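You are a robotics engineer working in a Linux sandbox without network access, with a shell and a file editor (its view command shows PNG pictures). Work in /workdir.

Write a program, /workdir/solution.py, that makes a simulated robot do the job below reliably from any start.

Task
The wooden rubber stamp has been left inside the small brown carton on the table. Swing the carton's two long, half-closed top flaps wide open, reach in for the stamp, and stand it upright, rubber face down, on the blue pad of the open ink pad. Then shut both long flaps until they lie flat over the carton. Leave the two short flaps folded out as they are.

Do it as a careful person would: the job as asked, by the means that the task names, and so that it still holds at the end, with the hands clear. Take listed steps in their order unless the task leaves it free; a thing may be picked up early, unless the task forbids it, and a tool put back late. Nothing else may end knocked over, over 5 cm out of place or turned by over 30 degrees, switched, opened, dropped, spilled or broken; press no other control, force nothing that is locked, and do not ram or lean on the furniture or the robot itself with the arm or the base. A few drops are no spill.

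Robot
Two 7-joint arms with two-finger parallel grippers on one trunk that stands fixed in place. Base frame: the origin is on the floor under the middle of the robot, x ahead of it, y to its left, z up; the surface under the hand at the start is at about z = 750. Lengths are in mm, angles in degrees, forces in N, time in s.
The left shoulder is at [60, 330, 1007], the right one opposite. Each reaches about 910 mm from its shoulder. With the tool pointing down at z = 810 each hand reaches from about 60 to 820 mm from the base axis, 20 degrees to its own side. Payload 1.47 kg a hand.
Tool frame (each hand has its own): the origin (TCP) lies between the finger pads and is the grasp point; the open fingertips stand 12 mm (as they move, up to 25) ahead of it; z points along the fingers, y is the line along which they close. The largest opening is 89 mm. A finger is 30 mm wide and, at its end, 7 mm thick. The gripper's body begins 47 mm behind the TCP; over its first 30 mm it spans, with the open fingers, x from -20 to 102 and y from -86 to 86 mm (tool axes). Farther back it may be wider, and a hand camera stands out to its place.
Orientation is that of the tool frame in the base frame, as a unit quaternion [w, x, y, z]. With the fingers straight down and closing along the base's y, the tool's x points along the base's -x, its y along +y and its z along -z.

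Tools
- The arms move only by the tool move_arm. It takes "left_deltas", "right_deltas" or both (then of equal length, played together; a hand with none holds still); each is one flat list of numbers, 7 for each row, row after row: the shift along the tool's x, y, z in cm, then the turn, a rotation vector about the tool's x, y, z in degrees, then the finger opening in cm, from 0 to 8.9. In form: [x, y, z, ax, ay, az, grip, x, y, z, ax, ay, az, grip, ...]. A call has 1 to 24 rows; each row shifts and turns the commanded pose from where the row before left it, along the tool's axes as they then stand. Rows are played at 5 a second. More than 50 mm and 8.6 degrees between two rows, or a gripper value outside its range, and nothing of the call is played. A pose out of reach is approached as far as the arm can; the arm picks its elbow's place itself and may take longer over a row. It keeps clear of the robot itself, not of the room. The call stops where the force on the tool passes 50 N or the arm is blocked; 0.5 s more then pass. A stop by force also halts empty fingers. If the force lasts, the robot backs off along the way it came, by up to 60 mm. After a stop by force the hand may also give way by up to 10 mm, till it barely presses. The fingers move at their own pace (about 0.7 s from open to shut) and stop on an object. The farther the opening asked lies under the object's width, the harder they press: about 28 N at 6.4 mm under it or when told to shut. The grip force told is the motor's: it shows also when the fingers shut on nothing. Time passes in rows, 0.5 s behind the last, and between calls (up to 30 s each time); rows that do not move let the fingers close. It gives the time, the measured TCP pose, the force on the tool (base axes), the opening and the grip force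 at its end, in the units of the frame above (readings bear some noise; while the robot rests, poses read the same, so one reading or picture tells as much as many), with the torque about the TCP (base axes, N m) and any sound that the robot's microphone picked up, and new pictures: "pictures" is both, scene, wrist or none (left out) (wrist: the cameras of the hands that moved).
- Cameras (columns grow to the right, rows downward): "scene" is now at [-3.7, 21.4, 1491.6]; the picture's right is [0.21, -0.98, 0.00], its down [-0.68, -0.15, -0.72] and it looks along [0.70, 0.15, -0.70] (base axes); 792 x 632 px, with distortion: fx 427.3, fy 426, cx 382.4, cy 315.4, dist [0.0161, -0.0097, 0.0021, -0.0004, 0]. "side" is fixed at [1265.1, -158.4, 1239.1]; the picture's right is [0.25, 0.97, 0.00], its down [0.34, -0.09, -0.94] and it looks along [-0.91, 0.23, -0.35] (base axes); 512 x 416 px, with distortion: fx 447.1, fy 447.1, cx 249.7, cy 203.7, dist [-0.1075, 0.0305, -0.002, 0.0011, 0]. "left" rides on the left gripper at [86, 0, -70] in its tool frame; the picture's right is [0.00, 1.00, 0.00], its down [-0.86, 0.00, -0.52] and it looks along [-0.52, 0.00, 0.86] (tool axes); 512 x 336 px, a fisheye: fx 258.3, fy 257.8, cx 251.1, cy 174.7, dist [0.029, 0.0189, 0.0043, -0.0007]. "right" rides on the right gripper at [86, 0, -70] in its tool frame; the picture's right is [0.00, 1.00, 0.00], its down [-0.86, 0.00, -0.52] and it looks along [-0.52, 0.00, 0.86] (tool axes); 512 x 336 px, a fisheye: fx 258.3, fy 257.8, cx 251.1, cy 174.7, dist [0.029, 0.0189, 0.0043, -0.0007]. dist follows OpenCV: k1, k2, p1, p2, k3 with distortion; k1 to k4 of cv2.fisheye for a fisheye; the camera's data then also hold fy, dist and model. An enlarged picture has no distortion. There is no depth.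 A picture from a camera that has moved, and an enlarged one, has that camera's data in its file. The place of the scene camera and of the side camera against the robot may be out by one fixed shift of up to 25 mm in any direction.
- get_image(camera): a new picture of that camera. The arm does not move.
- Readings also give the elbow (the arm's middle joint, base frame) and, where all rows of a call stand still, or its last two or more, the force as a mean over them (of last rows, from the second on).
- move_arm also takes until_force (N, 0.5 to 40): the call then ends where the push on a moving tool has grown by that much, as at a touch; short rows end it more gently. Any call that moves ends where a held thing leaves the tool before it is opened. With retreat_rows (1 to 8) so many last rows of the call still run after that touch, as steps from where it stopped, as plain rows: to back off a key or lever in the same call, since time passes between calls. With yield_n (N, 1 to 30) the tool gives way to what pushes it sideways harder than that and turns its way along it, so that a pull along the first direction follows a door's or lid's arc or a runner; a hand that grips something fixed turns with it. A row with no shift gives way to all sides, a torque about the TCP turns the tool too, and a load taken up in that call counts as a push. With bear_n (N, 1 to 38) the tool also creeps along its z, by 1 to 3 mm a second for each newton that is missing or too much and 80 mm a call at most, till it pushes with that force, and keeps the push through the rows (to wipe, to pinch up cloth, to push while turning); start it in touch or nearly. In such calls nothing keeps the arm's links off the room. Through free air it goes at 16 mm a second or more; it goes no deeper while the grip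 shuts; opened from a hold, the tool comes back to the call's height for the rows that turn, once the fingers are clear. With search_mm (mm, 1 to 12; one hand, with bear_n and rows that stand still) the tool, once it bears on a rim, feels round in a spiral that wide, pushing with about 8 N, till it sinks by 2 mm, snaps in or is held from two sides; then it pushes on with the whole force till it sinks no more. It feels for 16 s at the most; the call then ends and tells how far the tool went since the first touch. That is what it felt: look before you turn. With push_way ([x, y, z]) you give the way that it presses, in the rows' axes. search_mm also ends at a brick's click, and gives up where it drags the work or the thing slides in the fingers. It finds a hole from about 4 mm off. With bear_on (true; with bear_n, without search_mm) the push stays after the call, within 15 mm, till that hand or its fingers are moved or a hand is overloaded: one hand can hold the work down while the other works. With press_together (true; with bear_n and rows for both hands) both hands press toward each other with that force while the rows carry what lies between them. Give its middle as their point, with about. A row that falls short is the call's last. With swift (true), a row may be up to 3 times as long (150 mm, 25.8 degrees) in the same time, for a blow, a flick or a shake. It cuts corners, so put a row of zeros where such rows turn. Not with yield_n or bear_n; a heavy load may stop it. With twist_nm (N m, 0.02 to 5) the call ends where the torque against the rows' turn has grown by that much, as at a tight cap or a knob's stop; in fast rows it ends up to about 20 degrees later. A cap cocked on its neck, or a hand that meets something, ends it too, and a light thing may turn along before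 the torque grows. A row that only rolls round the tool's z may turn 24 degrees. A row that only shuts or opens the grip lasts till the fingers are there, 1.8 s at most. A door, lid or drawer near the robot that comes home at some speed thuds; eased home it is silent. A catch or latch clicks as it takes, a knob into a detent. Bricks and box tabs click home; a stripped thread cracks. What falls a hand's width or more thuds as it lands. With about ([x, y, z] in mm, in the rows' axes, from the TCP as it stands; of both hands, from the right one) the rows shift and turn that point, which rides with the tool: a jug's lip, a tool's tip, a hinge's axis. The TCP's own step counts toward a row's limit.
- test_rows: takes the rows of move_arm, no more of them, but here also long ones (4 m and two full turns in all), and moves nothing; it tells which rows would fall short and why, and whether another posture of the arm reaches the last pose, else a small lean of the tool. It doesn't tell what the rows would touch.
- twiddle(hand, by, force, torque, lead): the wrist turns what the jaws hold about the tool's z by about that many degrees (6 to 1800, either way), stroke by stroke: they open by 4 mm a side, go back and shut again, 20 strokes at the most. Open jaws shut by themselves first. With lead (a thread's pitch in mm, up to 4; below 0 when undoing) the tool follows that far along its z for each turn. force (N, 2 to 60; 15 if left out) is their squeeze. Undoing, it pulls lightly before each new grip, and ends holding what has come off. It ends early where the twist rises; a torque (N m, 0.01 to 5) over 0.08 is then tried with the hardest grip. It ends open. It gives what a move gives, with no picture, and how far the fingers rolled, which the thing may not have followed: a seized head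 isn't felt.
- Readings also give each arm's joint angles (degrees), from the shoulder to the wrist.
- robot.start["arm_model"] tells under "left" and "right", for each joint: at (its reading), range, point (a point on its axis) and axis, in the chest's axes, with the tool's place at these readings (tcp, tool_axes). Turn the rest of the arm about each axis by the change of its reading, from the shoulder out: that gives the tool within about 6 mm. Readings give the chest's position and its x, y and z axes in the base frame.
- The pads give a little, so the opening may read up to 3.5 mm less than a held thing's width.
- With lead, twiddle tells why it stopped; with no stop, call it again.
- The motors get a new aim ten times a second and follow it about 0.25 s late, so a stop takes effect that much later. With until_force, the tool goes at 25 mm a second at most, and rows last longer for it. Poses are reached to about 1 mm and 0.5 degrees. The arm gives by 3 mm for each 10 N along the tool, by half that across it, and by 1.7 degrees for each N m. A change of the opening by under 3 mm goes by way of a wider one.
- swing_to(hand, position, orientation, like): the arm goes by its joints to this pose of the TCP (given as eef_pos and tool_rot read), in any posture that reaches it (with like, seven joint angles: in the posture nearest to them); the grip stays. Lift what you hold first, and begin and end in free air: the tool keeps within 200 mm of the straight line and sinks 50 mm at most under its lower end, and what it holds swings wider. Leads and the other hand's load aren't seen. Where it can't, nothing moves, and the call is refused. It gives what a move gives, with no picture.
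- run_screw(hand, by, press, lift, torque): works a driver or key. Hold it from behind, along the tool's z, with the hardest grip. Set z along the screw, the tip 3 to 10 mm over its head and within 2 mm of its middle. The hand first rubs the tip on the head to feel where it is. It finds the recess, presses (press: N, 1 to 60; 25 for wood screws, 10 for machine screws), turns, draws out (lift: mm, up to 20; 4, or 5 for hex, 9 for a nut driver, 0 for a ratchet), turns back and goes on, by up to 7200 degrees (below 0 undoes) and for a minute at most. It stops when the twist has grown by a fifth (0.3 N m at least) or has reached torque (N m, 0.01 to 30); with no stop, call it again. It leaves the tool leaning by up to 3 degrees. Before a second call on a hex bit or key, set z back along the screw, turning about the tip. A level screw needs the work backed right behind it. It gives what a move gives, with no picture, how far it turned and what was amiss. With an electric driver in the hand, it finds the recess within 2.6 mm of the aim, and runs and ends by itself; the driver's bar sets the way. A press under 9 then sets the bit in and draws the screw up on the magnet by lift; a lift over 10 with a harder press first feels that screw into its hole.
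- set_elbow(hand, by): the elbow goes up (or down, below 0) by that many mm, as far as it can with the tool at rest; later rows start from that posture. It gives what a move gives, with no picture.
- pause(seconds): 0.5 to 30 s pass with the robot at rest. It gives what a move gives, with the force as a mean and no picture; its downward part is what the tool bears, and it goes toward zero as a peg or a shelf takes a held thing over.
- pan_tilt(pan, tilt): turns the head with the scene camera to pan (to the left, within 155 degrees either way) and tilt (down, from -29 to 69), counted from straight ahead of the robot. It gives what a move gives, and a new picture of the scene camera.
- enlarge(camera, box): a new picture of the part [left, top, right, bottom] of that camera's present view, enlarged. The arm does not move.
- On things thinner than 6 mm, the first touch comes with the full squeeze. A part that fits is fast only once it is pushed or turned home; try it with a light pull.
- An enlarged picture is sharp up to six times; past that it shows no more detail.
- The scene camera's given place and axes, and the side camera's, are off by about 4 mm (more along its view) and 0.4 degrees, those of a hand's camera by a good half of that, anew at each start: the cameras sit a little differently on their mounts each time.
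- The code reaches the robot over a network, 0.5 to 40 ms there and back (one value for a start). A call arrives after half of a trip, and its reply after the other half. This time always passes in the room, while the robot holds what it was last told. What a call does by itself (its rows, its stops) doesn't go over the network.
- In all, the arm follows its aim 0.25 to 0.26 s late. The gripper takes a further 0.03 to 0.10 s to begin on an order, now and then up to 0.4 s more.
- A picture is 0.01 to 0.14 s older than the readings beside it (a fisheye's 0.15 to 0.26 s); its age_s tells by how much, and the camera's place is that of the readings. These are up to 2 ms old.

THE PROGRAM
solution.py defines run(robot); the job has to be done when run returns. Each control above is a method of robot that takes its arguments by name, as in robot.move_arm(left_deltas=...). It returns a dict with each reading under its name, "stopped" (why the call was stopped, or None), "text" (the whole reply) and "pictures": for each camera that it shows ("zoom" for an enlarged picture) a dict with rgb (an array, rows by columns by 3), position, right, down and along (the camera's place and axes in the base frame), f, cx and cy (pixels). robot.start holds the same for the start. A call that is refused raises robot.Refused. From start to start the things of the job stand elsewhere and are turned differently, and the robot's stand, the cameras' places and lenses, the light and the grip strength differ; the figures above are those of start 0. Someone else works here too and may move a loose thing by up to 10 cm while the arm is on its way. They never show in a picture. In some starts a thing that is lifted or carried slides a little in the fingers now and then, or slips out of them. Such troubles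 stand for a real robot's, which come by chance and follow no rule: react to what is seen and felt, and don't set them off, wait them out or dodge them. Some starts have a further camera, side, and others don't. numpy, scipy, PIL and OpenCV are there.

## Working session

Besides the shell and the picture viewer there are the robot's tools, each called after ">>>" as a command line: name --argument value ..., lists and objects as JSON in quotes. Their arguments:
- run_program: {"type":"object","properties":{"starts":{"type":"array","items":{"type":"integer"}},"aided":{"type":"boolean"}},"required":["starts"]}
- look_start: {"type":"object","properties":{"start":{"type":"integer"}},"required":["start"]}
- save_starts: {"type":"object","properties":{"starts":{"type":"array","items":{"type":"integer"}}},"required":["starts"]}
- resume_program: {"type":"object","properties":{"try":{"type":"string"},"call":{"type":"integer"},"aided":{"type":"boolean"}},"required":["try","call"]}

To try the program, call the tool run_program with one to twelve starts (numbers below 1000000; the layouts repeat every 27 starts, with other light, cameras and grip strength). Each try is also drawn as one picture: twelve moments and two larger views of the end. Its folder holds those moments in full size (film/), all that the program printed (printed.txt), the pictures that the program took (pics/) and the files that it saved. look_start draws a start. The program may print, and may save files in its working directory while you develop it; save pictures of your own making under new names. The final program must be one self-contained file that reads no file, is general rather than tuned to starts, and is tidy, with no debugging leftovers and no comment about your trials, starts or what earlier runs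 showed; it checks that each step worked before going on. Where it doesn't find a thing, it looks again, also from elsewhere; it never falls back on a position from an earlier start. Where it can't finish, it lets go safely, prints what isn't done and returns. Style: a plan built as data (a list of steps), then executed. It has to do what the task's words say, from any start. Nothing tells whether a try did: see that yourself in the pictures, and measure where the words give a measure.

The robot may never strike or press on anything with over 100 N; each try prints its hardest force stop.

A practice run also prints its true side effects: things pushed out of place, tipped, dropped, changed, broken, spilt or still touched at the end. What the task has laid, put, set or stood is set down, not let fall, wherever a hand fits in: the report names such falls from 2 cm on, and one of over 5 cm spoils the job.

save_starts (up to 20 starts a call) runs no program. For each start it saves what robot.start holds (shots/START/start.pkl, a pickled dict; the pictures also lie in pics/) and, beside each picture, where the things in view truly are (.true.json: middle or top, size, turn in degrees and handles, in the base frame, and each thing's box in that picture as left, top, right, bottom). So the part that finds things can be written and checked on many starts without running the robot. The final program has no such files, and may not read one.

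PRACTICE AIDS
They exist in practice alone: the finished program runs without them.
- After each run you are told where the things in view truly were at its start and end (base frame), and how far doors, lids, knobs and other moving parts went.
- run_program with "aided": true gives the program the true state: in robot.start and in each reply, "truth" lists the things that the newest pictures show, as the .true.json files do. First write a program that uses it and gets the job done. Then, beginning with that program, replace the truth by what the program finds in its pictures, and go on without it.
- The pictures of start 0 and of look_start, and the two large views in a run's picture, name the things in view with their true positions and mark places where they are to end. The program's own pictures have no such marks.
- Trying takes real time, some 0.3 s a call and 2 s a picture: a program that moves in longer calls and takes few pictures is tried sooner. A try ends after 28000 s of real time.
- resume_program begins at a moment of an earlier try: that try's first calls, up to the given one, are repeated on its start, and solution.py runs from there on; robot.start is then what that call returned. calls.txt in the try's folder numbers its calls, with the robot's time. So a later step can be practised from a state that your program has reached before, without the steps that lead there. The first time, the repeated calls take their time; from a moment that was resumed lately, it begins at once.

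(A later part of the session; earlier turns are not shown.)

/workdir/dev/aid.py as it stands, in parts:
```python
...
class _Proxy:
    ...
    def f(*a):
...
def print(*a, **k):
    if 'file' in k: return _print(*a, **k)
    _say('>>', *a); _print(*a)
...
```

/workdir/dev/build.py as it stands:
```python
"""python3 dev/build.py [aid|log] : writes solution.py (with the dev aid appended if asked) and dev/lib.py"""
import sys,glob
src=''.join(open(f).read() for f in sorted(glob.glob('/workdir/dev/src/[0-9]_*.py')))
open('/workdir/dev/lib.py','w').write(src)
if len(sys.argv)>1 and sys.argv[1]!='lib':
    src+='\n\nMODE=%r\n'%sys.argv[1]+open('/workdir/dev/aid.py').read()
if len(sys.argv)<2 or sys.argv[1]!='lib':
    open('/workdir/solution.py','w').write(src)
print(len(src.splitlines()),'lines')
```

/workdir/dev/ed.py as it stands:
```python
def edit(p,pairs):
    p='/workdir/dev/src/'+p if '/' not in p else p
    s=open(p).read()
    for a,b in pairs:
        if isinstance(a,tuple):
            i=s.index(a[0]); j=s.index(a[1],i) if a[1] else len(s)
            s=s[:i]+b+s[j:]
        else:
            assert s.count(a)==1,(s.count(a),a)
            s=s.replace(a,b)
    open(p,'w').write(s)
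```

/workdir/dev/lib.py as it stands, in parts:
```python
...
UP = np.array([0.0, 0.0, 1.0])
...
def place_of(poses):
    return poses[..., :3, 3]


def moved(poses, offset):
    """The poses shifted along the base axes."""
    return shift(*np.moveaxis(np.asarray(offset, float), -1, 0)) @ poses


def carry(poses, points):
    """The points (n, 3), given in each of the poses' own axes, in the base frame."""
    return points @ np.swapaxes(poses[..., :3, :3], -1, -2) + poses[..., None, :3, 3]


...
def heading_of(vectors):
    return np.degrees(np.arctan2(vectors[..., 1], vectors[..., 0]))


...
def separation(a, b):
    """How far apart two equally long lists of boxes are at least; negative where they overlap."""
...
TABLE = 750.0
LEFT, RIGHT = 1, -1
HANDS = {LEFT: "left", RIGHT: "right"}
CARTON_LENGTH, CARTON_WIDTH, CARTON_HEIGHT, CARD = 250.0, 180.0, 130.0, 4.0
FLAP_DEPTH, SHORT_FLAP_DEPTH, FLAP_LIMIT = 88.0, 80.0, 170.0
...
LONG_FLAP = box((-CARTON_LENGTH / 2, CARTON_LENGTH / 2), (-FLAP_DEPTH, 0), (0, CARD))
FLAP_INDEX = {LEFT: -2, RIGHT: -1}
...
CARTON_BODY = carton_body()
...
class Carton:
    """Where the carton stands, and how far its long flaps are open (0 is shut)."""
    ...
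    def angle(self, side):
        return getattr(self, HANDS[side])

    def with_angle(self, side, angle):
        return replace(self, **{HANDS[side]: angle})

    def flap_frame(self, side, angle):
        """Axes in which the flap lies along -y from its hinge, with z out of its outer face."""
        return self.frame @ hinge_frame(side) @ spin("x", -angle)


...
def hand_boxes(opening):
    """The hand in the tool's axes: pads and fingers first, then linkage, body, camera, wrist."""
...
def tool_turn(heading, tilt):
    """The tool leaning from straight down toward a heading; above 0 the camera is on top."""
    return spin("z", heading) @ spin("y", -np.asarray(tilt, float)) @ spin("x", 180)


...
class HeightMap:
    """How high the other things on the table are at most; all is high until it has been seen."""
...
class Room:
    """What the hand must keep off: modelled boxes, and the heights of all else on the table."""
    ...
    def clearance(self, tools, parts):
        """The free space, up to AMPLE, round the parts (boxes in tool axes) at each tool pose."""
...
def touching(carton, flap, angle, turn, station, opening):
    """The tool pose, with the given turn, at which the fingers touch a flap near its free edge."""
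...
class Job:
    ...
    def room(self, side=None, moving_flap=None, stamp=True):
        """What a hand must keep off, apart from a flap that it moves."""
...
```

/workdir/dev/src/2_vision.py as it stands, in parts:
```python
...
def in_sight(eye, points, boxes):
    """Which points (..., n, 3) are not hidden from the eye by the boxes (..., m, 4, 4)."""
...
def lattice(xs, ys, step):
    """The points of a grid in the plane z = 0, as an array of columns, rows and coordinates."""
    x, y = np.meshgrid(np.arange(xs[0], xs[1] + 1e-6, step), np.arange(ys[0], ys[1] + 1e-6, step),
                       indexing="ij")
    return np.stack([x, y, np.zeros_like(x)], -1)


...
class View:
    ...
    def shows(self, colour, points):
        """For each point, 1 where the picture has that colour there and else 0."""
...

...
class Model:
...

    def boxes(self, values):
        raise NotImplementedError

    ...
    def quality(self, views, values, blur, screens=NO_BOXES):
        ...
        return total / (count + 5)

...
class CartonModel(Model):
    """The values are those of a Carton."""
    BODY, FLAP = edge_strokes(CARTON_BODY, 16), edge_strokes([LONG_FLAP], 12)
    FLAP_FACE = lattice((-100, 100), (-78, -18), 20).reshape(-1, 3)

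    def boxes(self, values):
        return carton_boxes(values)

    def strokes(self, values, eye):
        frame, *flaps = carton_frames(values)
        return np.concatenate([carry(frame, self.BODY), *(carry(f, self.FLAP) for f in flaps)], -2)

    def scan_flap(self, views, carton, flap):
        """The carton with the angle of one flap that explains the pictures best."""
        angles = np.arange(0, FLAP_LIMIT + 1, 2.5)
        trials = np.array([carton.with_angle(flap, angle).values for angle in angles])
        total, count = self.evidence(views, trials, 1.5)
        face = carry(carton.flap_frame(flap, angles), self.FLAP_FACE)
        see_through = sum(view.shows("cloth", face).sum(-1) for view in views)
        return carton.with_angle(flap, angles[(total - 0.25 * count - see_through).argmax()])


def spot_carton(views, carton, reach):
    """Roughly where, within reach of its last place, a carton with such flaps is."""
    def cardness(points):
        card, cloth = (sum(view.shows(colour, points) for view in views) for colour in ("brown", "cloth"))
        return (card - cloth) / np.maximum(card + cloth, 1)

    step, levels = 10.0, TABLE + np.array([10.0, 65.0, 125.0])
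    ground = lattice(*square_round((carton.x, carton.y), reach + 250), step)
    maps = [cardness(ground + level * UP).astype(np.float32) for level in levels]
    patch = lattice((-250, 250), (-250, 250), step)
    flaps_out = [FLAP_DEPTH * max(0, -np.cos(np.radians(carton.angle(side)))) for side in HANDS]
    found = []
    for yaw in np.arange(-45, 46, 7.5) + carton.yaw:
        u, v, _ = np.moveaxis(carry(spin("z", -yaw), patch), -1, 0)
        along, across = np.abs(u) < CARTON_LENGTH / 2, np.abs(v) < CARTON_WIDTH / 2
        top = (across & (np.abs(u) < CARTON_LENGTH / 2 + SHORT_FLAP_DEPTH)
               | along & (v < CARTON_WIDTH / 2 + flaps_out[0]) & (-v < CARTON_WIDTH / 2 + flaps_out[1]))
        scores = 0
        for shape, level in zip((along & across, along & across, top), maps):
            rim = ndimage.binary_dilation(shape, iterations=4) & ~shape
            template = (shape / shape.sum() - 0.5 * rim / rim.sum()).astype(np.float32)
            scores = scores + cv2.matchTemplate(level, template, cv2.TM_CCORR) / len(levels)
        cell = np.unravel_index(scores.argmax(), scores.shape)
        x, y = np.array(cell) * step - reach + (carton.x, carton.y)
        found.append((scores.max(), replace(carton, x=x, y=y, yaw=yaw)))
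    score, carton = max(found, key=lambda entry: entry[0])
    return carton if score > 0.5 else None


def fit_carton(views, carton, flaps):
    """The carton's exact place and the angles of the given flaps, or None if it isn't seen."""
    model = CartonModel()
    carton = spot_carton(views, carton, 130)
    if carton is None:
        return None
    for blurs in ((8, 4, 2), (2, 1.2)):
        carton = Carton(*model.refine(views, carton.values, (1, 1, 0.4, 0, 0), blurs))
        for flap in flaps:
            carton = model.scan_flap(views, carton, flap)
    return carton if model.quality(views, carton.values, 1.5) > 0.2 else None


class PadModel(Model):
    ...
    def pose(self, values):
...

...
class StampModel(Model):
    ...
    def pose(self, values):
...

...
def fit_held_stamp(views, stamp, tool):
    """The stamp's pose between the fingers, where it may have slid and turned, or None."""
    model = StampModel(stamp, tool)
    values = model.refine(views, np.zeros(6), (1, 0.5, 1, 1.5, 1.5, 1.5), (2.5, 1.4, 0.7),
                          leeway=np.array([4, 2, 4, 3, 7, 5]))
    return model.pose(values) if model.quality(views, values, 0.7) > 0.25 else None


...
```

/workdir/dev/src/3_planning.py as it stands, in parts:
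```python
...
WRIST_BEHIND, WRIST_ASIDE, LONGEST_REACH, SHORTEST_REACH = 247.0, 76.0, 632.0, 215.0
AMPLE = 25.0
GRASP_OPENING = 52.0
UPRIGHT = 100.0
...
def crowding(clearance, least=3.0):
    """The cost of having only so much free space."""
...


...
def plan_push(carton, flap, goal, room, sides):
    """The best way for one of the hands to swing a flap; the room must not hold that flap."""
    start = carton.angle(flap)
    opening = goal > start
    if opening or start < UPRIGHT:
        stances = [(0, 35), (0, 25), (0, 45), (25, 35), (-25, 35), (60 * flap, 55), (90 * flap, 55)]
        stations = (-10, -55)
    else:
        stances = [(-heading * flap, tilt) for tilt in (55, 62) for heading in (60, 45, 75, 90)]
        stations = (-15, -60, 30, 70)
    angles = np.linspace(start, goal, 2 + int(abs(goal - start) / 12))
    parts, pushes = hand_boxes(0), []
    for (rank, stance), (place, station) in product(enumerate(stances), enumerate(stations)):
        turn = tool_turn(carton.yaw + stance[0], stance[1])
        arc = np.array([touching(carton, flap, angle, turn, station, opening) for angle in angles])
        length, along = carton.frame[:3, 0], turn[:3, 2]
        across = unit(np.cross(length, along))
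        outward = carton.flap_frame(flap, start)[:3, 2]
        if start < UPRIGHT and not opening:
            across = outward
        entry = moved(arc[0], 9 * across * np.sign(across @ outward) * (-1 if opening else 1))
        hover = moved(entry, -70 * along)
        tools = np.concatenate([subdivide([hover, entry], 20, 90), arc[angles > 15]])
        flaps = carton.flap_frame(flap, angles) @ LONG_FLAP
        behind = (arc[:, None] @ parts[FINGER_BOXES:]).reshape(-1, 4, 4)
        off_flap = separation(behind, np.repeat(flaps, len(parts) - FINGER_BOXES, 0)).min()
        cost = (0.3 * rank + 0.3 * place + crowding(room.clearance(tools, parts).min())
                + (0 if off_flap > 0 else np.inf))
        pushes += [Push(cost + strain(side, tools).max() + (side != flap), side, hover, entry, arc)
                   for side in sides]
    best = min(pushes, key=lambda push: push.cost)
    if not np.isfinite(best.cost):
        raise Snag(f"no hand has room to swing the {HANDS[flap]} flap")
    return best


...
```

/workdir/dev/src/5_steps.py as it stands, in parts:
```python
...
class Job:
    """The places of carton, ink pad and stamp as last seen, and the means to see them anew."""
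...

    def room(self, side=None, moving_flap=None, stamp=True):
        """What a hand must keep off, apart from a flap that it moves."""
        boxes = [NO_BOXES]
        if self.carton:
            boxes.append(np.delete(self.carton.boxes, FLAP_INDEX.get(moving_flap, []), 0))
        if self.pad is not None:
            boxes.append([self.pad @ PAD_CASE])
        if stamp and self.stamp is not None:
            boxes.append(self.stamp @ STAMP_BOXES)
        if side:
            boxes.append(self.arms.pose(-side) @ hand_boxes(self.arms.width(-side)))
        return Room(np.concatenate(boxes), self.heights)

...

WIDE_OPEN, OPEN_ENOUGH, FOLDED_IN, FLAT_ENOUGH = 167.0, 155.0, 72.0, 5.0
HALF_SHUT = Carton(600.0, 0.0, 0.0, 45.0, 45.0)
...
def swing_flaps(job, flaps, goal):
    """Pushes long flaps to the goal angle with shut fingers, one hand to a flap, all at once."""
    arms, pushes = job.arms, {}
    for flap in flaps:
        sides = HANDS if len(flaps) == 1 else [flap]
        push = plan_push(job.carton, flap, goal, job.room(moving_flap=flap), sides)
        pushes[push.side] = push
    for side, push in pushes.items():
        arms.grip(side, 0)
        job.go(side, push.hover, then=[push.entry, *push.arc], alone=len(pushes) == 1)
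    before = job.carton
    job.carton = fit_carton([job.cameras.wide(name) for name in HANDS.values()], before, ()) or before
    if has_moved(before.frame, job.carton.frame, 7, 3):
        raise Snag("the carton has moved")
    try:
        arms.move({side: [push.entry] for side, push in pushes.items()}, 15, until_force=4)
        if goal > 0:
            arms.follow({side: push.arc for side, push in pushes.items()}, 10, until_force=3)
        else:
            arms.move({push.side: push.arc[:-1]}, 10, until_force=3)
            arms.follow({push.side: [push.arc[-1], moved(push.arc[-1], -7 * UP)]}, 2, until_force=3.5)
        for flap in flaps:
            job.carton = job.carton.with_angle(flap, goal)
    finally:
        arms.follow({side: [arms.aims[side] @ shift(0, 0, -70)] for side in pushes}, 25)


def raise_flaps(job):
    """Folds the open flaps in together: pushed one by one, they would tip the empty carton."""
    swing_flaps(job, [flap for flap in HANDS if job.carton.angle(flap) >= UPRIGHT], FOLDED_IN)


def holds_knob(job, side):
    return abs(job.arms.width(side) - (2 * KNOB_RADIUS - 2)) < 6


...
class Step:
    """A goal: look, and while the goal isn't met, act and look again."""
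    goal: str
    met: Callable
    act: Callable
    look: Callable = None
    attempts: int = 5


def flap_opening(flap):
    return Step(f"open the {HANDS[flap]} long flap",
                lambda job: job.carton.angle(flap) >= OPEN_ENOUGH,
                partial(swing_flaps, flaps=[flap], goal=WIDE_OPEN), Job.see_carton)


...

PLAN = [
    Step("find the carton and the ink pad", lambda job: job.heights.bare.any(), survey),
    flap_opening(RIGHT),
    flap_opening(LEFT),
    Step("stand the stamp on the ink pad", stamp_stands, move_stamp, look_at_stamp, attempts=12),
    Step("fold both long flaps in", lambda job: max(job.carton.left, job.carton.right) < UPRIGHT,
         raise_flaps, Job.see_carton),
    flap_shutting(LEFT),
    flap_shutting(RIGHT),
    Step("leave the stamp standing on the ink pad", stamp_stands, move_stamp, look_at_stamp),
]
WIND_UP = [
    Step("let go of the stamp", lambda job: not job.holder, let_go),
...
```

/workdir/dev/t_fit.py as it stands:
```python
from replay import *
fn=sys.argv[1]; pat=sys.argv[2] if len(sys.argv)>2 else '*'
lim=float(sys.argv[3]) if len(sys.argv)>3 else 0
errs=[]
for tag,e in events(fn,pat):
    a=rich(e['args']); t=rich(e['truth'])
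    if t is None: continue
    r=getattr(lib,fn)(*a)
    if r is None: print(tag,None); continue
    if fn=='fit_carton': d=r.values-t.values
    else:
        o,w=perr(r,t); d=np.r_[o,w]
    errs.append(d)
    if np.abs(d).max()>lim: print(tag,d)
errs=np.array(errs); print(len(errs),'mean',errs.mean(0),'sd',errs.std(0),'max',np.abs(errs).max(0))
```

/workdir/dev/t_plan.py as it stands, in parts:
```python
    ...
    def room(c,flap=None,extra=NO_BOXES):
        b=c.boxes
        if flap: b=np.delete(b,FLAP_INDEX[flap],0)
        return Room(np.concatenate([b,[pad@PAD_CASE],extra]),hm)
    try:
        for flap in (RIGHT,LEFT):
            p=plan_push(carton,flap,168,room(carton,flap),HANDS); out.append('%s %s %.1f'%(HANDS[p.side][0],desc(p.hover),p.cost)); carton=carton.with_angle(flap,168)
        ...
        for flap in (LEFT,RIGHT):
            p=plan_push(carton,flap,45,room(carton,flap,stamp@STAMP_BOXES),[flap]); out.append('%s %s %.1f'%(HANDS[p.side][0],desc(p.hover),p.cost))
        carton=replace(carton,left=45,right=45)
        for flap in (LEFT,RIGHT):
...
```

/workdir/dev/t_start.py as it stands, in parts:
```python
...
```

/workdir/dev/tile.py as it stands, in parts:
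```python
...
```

```bash
cd /workdir/dev && sed -i 's/^for kw in .*/for kw in (dict(pad=0,dark=.5),dict(pad=0,dark=.5,base=.35),dict(pad=0,dark=.5,base=.35,blur=1.1),dict(pad=2,dark=.5,base=.35,blur=1.1),dict(pad=0,dark=1,base=.35,blur=1.1)):/' t_scan2.py && timeout 550 python3 t_scan2.py
cat > t_push.py <<'E'
from replay import *
hm=HeightMap(); hm.tops[:]=TABLE
for l,r in ((42,42),(42,39),(39,42),(38,38),(35,35),(45,37),(37,45),(30,30),(42,10),(167,10),(167,25),(10,42)):
    c=Carton(650,-90,0,l,r); room=Room(np.delete(c.boxes,-1,0),hm)
    out=[]
    for st in [(0, 35), (0, 25), (0, 45),(0,10)]:
        turn=tool_turn(*st); arc=np.array([touching(c,RIGHT,a,turn,-10,True) for a in np.linspace(r,167,12)])
        entry=moved(arc[0],(0,9,0)); hover=moved(entry,-70*turn[:3,2]); parts=hand_boxes(0)
        per=[room.clearance(entry[None],parts[[k]])[0] for k in range(8)]
        flaps=c.flap_frame(RIGHT,np.linspace(r,167,12))@LONG_FLAP
        behind=(arc[:,None]@parts[4:]).reshape(-1,4,4)
        off=separation(behind,np.repeat(flaps,len(parts)-4,0)).min()
        out.append('%s entry %.1f(p%d) arc %.1f off %.1f z%.0f'%(st[1],min(per),np.argmin(per),room.clearance(arc,parts).min(),off,entry[2,3]))
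    print(l,r,' | '.join(out))
E
python3 t_push.py
```

```text
47
{'pad': 0, 'dark': 0.5} n21 e0.0..4.0 m6.8/17.7 | n39 e-4.9..2.0 m9.1/21.5 | n9 e-1.4..1.0 m17.0/25.4 | n25 e-4.3..2.8 m4.7/17.7
{'pad': 0, 'dark': 0.5, 'base': 0.35} n21 e-0.6..4.0 m7.1/17.6 | n39 e-4.9..2.0 m9.5/21.4 | n9 e-1.4..1.0 m17.0/24.9 | n25 e-4.3..2.8 m4.7/17.7
{'pad': 0, 'dark': 0.5, 'base': 0.35, 'blur': 1.1} n21 e0.0..4.0 m8.4/18.3 | n39 e-4.9..2.0 m11.2/22.2 | n9 e-2.2..3.0 m19.1/26.3 | n25 e-4.3..2.8 m5.4/19.4
{'pad': 2, 'dark': 0.5, 'base': 0.35, 'blur': 1.1} n21 e0.0..4.0 m6.2/18.3 | n39 e-4.9..2.0 m11.2/22.7 | n9 e-2.2..3.0 m19.1/26.3 | n25 e-4.3..2.8 m5.4/19.4
{'pad': 0, 'dark': 1, 'base': 0.35, 'blur': 1.1} n21 e0.0..4.0 m8.4/18.2 | n39 e-4.9..2.0 m11.1/27.1 | n9 e-2.2..3.0 m19.1/27.8 | n25 e-4.3..2.8 m5.4/19.4
42 42 35 entry 3.4(p5) arc 5.4 off 3.4 z939 | 25 entry 6.6(p5) arc 7.4 off 6.6 z939 | 45 entry -1.2(p5) arc 2.2 off -1.2 z939 | 10 entry 9.4(p5) arc 9.4 off 9.4 z937
42 39 35 entry -2.5(p5) arc -1.0 off 0.8 z933 | 25 entry 0.8(p5) arc 1.3 off 4.2 z933 | 45 entry -6.9(p5) arc -1.7 off -3.5 z933 | 10 entry 3.7(p5) arc 3.7 off 7.1 z931
39 42 35 entry 6.8(p5) arc 6.8 off 3.4 z939 | 25 entry 9.3(p3) arc 10.0 off 6.6 z939 | 45 entry 2.2(p5) arc 2.2 off -1.2 z939 | 10 entry 9.3(p3) arc 12.8 off 9.4 z937
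38 38 35 entry -0.1(p5) arc -0.1 off -0.1 z931 | 25 entry 3.3(p5) arc 3.3 off 3.3 z931 | 45 entry -4.4(p5) arc -4.4 off -4.4 z931 | 10 entry 4.3(p3) arc 6.1 off 6.1 z929
35 35 35 entry -2.9(p5) arc -2.9 off -2.9 z925 | 25 entry -1.0(p3) arc 0.5 off 0.5 z925 | 45 entry -7.4(p5) arc -7.4 off -7.4 z924 | 10 entry -1.0(p3) arc 3.4 off 3.4 z923
45 37 35 entry -9.5(p5) arc -0.5 off -1.0 z929 | 25 entry -6.4(p5) arc -0.4 off 2.5 z929 | 45 entry -9.3(p5) arc -1.0 off -5.2 z929 | 10 entry -3.4(p5) arc -0.2 off 5.5 z927
37 45 35 entry 10.6(p3) arc 13.8 off 4.9 z944 | 25 entry 10.7(p3) arc 17.2 off 8.3 z944 | 45 entry 9.2(p5) arc 9.2 off 0.3 z943 | 10 entry 10.7(p3) arc 19.7 off 11.1 z942
30 30 35 entry -9.2(p3) arc -7.5 off -7.5 z914 | 25 entry -9.3(p3) arc -4.5 off -4.5 z913 | 45 entry -11.5(p5) arc -11.5 off -11.5 z914 | 10 entry -9.2(p3) arc -1.0 off -1.0 z912
42 10 35 entry -38.7(p7) arc -31.6 off -20.4 z873 | 25 entry -39.3(p7) arc -31.3 off -15.8 z874 | 45 entry -31.3(p7) arc -31.6 off -24.5 z873 | 10 entry -38.1(p7) arc -29.7 off -8.8 z876
167 10 35 entry 21.8(p7) arc 25.0 off -20.4 z873 | 25 entry 22.1(p7) arc 25.0 off -15.8 z874 | 45 entry 21.8(p7) arc 19.8 off -24.5 z873 | 10 entry 23.8(p7) arc 25.0 off -8.8 z876
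167 25 35 entry 25.0(p0) arc 25.0 off -12.9 z902 | 25 entry 25.0(p0) arc 25.0 off -9.6 z902 | 45 entry 25.0(p0) arc 25.0 off -16.9 z902 | 10 entry 25.0(p0) arc 25.0 off -6.1 z900
10 42 35 entry 10.5(p0) arc 10.5 off 3.4 z939 | 25 entry 10.4(p0) arc 10.4 off 6.6 z939 | 45 entry 10.4(p0) arc 10.4 off -1.2 z939 | 10 entry 10.3(p0) arc 10.3 off 9.4 z937
```

```bash
cd /workdir/dev && cat > /tmp/e.py <<'E'
import sys; sys.path.insert(0,'/workdir/dev')
from ed import edit
edit('2_vision.py',[
(('    FLAP_FACE = lattice','\n    def boxes'),''),
(('    def scan_flap','def spot_carton'),'''
def scan_flap(views, carton, flap):
    """The angle at which a flap's rim lies on edges, and neither cloth nor hollow shows in it."""
    angles = np.arange(0, FLAP_LIMIT + 1)
    frames = carton.flap_frame(flap, angles)
    strokes = CartonModel.FLAP.reshape(-1, 2, 3)
    rim = strokes[(strokes[:, 0, 1] < -8) & (np.abs(strokes[:, 0, 2]) < 1)].reshape(-1, 3)
    face = carry(frames, lattice((-100, 100), (-78, -18), 20).reshape(-1, 3) + CARD * UP)
    screens = np.delete(carton.boxes, FLAP_INDEX[flap], 0)
    scores = np.zeros(len(angles))
    for view in views:
        support, seen = view.support(carry(frames, np.array([[rim], [rim + CARD * UP]])), 1.1)
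        seen = seen[0] * in_sight(view.eye, carry(frames, rim[::2] + CARD / 2 * UP), screens)
        outside = ((view.eye - place_of(frames)) * frames[:, :3, 2]).sum(-1, keepdims=True) > 0
        amiss = view.shows("cloth", face) + outside * view.shows("dark", face)
        scores += (((support.max(0) - 0.35) * seen).sum(-1)
                   - (amiss * in_sight(view.eye, face, screens)).sum(-1) / 2)
    return float(angles[scores.argmax()])


'''),
('''carton = model.scan_flap(views, carton, flap)''','''carton = carton.with_angle(flap, scan_flap(views, carton, flap))'''),
('''leeway=np.array([4, 2, 4, 3, 7, 5]))
    return model.pose(values) if model.quality(views, values, 0.7) > 0.25 else None''',
'''leeway=np.array([4, 5, 4, 2, 7, 5]))
    centred = values * (1, 0, 1, 1, 1, 1)
    return model.pose(centred) if model.quality(views, values, 0.7) > 0.25 else None'''),
])
edit('3_planning.py',[
('''    """The best way for one of the hands to swing a flap; the room must not hold that flap."""
''','''    """The best way for one of the hands to swing a flap, in a room without the long flaps.

    These give way, so that a graze against them only adds to the cost.
    """
'''),
('''[(0, 35), (0, 25), (0, 45), (25, 35), (-25, 35), (60 * flap, 55), (90 * flap, 55)]''','''[(0, 35), (0, 25), (0, 15), (0, 45), (60 * flap, 55), (90 * flap, 55)]'''),
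('''    parts, pushes = hand_boxes(0), []
''','''    parts, pushes = hand_boxes(0), []
    other_flap = replace(room, boxes=carton.boxes[[FLAP_INDEX[-flap]]])
'''),
('''                + (0 if off_flap > 0 else np.inf))''','''                + crowding(min(off_flap, other_flap.clearance(tools, parts).min()), -7))'''),
])
edit('5_steps.py',[
('''    def room(self, side=None, moving_flap=None, stamp=True):
        """What a hand must keep off, apart from a flap that it moves."""''','''    def room(self, side=None, flaps=True, stamp=True):
        """What a hand must keep off, with or without the long flaps and the resting stamp."""'''),
('''np.delete(self.carton.boxes, FLAP_INDEX.get(moving_flap, []), 0))''','''self.carton.boxes if flaps else self.carton.frame @ CARTON_BODY)'''),
('job.room(moving_flap=flap)','job.room(flaps=False)'),
('''FLAT_ENOUGH = 167.0, 155.0, 72.0, 5.0''','''FLAT_ENOUGH = 167.0, 155.0, 72.0, 6.0'''),
(('def raise_flaps','def holds_knob'),'''def flaps_between(job, least, most):
    """The long flaps that stand within these angles, the wider open one first."""
    flaps = sorted(HANDS, key=job.carton.angle, reverse=True)
    return [flap for flap in flaps if least <= job.carton.angle(flap) <= most]


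def open_flap(job):
    swing_flaps(job, flaps_between(job, 0, OPEN_ENOUGH)[:1], WIDE_OPEN)


def shut_flap(job):
    """Folds open flaps in together, lest the empty carton tip; else presses one flap down."""
    folded_out = flaps_between(job, UPRIGHT, FLAP_LIMIT)
    if folded_out:
        swing_flaps(job, folded_out, FOLDED_IN)
    else:
        swing_flaps(job, flaps_between(job, FLAT_ENOUGH, UPRIGHT)[-1:], 0.0)


'''),
(('def flap_opening','WIND_UP = ['),'''PLAN = [
    Step("find the carton and the ink pad", lambda job: job.heights.bare.any(), survey),
    Step("swing both long flaps wide open", lambda job: not flaps_between(job, 0, OPEN_ENOUGH),
         open_flap, Job.see_carton),
    Step("stand the stamp on the ink pad", stamp_stands, move_stamp, look_at_stamp, attempts=14),
    Step("shut both long flaps", lambda job: not flaps_between(job, FLAT_ENOUGH, FLAP_LIMIT),
         shut_flap, Job.see_carton),
    Step("leave the stamp standing on the ink pad", stamp_stands, move_stamp, look_at_stamp),
]
'''),
('attempts: int = 5','attempts: int = 8'),
])
edit('/workdir/dev/t_plan.py',[
('''        if flap: b=np.delete(b,FLAP_INDEX[flap],0)''','''        if flap: b=b[:-2]'''),
('for flap in (RIGHT,LEFT):','for flap in ((RIGHT,LEFT) if s%2 else (LEFT,RIGHT)):'),
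('plan_push(carton,flap,45,','plan_push(carton,flap,72,'),('left=45,right=45','left=70,right=70'),
])
E
python3 /tmp/e.py && python3 build.py log && cat > t_push.py <<'E'
from replay import *
def desc(t):
    a=t[:3,2]; return 'h%d t%d'%(heading_of(t[:3,0]+a),np.degrees(np.arccos(-a[2])))
hm=HeightMap(); hm.tops[:]=TABLE
for x,y in ((650,-40),(650,-140),(500,-90),(740,-100)):
  out=[]
  for l,r in ((42,42),(39,39),(36,36),(45,37),(30,30),(42,10),(167,42),(167,36),(167,25),(167,10),(167,0),(167,100),(167,140)):
    for flip in (1,-1):
        c=Carton(x,y,0,*(l,r)[::flip]); room=Room(c.boxes[:-2],hm)
        flap=[f for f in sorted(HANDS,key=c.angle,reverse=True) if c.angle(f)<155][0]
        try: p=plan_push(c,flap,167,room,HANDS); out.append('%s %s %.1f'%(HANDS[p.side][0],desc(p.hover),p.cost))
        except Snag: out.append('NONE')
    out[-2:]=['%d/%d: '%(l,r)+', '.join(out[-2:])]
  print(x,y,' | '.join(out),flush=True)
E
timeout 500 python3 t_push.py; python3 t_fit.py fit_held_stamp '01[12]*' 3
```

```text
1647 lines
650 -40 42/42: l h0 t14 2.4, l h0 t14 2.4 | 39/39: l h0 t14 3.2, l h0 t14 3.2 | 36/36: l h0 t25 5.2, l h0 t25 5.2 | 45/37: l h0 t14 2.0, r h0 t14 1.6 | 30/30: NONE, NONE | 42/10: l h0 t14 2.4, r h0 t14 2.1 | 167/42: r h0 t14 2.1, l h0 t14 2.4 | 167/36: r h0 t14 4.0, r h59 t54 3.0 | 167/25: l h-60 t54 5.0, r h59 t54 3.5 | 167/10: l h-60 t54 14.4, r h90 t54 12.8 | 167/0: NONE, NONE | 167/100: r h0 t35 0.1, l h0 t35 0.2 | 167/140: r h0 t35 0.1, l h0 t35 0.2
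650 -140 42/42: r h0 t14 3.1, r h0 t14 3.1 | 39/39: r h0 t14 4.0, r h0 t14 4.0 | 36/36: r h0 t25 6.2, r h0 t25 6.2 | 45/37: r h0 t14 2.7, r h0 t14 1.5 | 30/30: NONE, NONE | 42/10: r h0 t14 3.1, r h0 t14 2.0 | 167/42: r h0 t14 2.0, r h0 t14 3.1 | 167/36: r h-60 t54 3.3, r h59 t54 3.2 | 167/25: r h-60 t54 3.8, r h59 t54 3.7 | 167/10: r h-60 t54 13.3, r h90 t54 13.1 | 167/0: NONE, NONE | 167/100: r h0 t35 0.0, l h0 t35 0.3 | 167/140: r h0 t35 0.0, l h0 t35 0.3
500 -90 42/42: l h0 t14 2.4, l h0 t14 2.4 | 39/39: l h0 t14 3.3, l h0 t14 3.3 | 36/36: l h0 t25 5.6, l h0 t25 5.6 | 45/37: l h0 t14 2.0, r h0 t14 1.7 | 30/30: NONE, NONE | 42/10: l h0 t14 2.4, r h0 t14 2.1 | 167/42: r h0 t14 2.1, l h0 t14 2.4 | 167/36: r h-60 t54 3.8, r h90 t54 4.0 | 167/25: r h-60 t54 4.3, r h90 t54 4.0 | 167/10: r h-60 t54 13.8, r h90 t54 13.0 | 167/0: NONE, NONE | 167/100: r h0 t25 0.7, l h0 t35 0.5 | 167/140: r h0 t14 0.6, l h0 t35 0.4
740 -100 42/42: l h0 t35 4.3, l h0 t35 4.3 | 39/39: r h0 t25 5.5, r h0 t25 5.5 | 36/36: r h0 t25 7.2, r h0 t25 7.2 | 45/37: l h0 t35 3.7, r h0 t14 1.9 | 30/30: NONE, NONE | 42/10: l h0 t35 4.3, r h0 t14 2.3 | 167/42: r h0 t14 2.3, r h59 t54 3.0 | 167/36: r h0 t14 4.2, r h59 t54 3.1 | 167/25: r h-60 t54 5.6, r h59 t54 3.6 | 167/10: r h-60 t54 15.3, r h59 t54 13.1 | 167/0: NONE, NONE | 167/100: r h0 t35 0.0, l h0 t35 0.4 | 167/140: r h0 t35 0.0, l h0 t35 0.2
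011_start15:14 [ 1.6  3.2 -2.6  3.3 -1.7 -0.1]
011_start3:10 [3.1 2.  6.8 3.2 3.4 0.9]
011_start9:14 [ 0.3 -0.1 -4.6  0.1 -0.9  0.8]
011_start9:15 [-3.6  0.9 -2.6 -5.3  1.9  2.3]
012_start73421:12 [-1.3  1.5 -3.1 -4.4  2.9 -2.7]
012_start73421:13 [ 1.4  5.2  1.5 -1.9  5.7 -0.1]
18 mean [-0.   0.5 -0.3 -0.2  0.6  0.4] sd [1.6 1.9 2.3 2.3 1.9 1.1] max [3.6 5.2 6.8 5.3 5.7 2.7]
```

```bash
cd /workdir && timeout 500 python3 dev/t_fit.py fit_carton '012*' 4; timeout 200 python3 dev/t_plan.py 0 3 15 16 20
```

```text
012_start31337:3 [  2.6   2.    0.2 -34.5   0.5]
012_start31337:5 [ 4.2  2.  -0.3 -1.9 -1.9]
012_start31337:7 [ 3.1  2.1  0.3 -4.3 -1.9]
012_start31337:16 [ 3.1  2.1  0.3 -4.4 -2. ]
012_start73421:19 [ 1.3  4.4 -0.2 -1.4 -0.4]
012_start73421:20 [ 1.6  4.  -0.4 -1.4 -0.4]
69 mean [ 1.5  1.6 -0.1 -0.6  0. ] sd [1.  1.2 0.2 4.5 1.5] max [ 4.2  4.4  0.8 34.5  3.8]
0 l h0 t25 2.7|r h0 t14 2.0|[l h0 t29 c11-> h-79 t29 c25  ask-0]|l h-90 t54 2.5|r h90 t54 3.1|l h0 t35 0.3|r h0 t35 0.1|0.9 1.7 2.5
3 r h0 t14 2.1|l h0 t14 2.4|[l h-90 t14 c8-> h-64 t15 c7 back ask0]|l h-90 t54 2.7|r h90 t54 2.9|l h0 t35 0.3|r h0 t35 0.2|1.1 1.7 3.0
15 r h0 t14 2.0|l h0 t25 2.7|[l h0 t29 c11-> h29 t29 c25  ask25]|[l h-50 t40 c25-> h-75 t40 c14 back ask0]|l h-90 t54 2.8|r h90 t54 3.1|l h0 t35 0.3|r h0 t35 0.1|0.9 4.3 2.8
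16 l h0 t25 2.7|r h0 t14 2.0|[l h0 t29 c11-> h0 t29 c25  ask-71]|[l h19 t50 c25-> h-89 t50 c20 back ask0]|l h-90 t54 2.5|r h90 t54 3.1|l h0 t35 0.3|r h0 t35 0.1|0.7 4.0 2.6
20 r h0 t14 3.1|r h0 t14 2.0|[l h-60 t14 c8-> h0 t15 c25 back ask0]|l h-90 t54 2.3|r h90 t54 3.4|l h0 t35 0.7|r h0 t35 0.1|0.9 1.3 2.9
```

```bash
cd /workdir/dev && cat > /tmp/e.py <<'E'
import sys; sys.path.insert(0,'/workdir/dev')
from ed import edit
edit('3_planning.py',[
('''        cost = (0.3 * rank + 0.3 * place + crowding(room.clearance(tools, parts).min())
                + crowding(min(off_flap, other_flap.clearance(tools, parts).min()), -7))''',
'''        off_flaps = min(off_flap, other_flap.clearance(tools, parts).min())
        cost = (0.3 * rank + 0.3 * place + crowding(room.clearance(tools, parts).min())
                + crowding(off_flaps + GRAZE))'''),
('''AMPLE = 25.0
''','''AMPLE, GRAZE = 25.0, 9.0
'''),
])
E
python3 /tmp/e.py && python3 build.py log && cd .. && timeout 200 python3 dev/t_plan.py 0 3 15 16 20 8 25
```

```text
1648 lines
0 l h0 t25 0.8|r h0 t25 0.5|[l h0 t29 c11-> h-79 t29 c25  ask-0]|l h-75 t54 1.7|r h75 t54 2.2|l h0 t35 0.3|r h0 t35 0.1|0.9 1.8 2.7
3 r h0 t25 0.6|l h0 t25 0.7|[l h-90 t14 c8-> h-64 t15 c7 back ask0]|l h-75 t54 1.8|r h75 t54 2.1|l h0 t35 0.3|r h0 t35 0.2|0.9 1.1 2.6
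15 r h0 t25 0.5|l h0 t25 0.8|[l h0 t29 c11-> h29 t29 c25  ask25]|[l h-50 t40 c25-> h-75 t40 c14 back ask0]|l h-75 t54 2.0|r h75 t54 2.2|l h0 t35 0.3|r h0 t35 0.1|0.9 4.4 2.6
16 l h0 t25 0.8|r h0 t25 0.5|[l h0 t29 c11-> h0 t29 c25  ask-71]|[l h19 t50 c25-> h-89 t50 c20 back ask0]|l h-75 t54 1.7|r h75 t54 2.2|l h0 t35 0.3|r h0 t35 0.1|0.8 4.7 2.5
20 l h0 t25 1.4|r h0 t25 0.5|[l h-60 t14 c8-> h0 t15 c25 back ask0]|l h-75 t54 1.5|r h75 t54 2.5|l h0 t35 0.7|r h0 t35 0.1|0.8 1.1 2.5
8 l h0 t25 0.8|r h0 t25 0.5|[l h0 t29 c11-> h0 t29 c25  ask0]|l h-75 t54 1.7|r h75 t54 2.2|l h0 t35 0.3|r h0 t35 0.1|0.8 1.8 2.6
25 r h0 t25 0.6|l h0 t25 0.8|[r h0 t29 c11-> h-3 t29 c25  ask0]|l h-75 t54 1.7|r h75 t54 2.3|l h0 t35 0.4|r h0 t35 0.1|0.8 1.9 2.6
```

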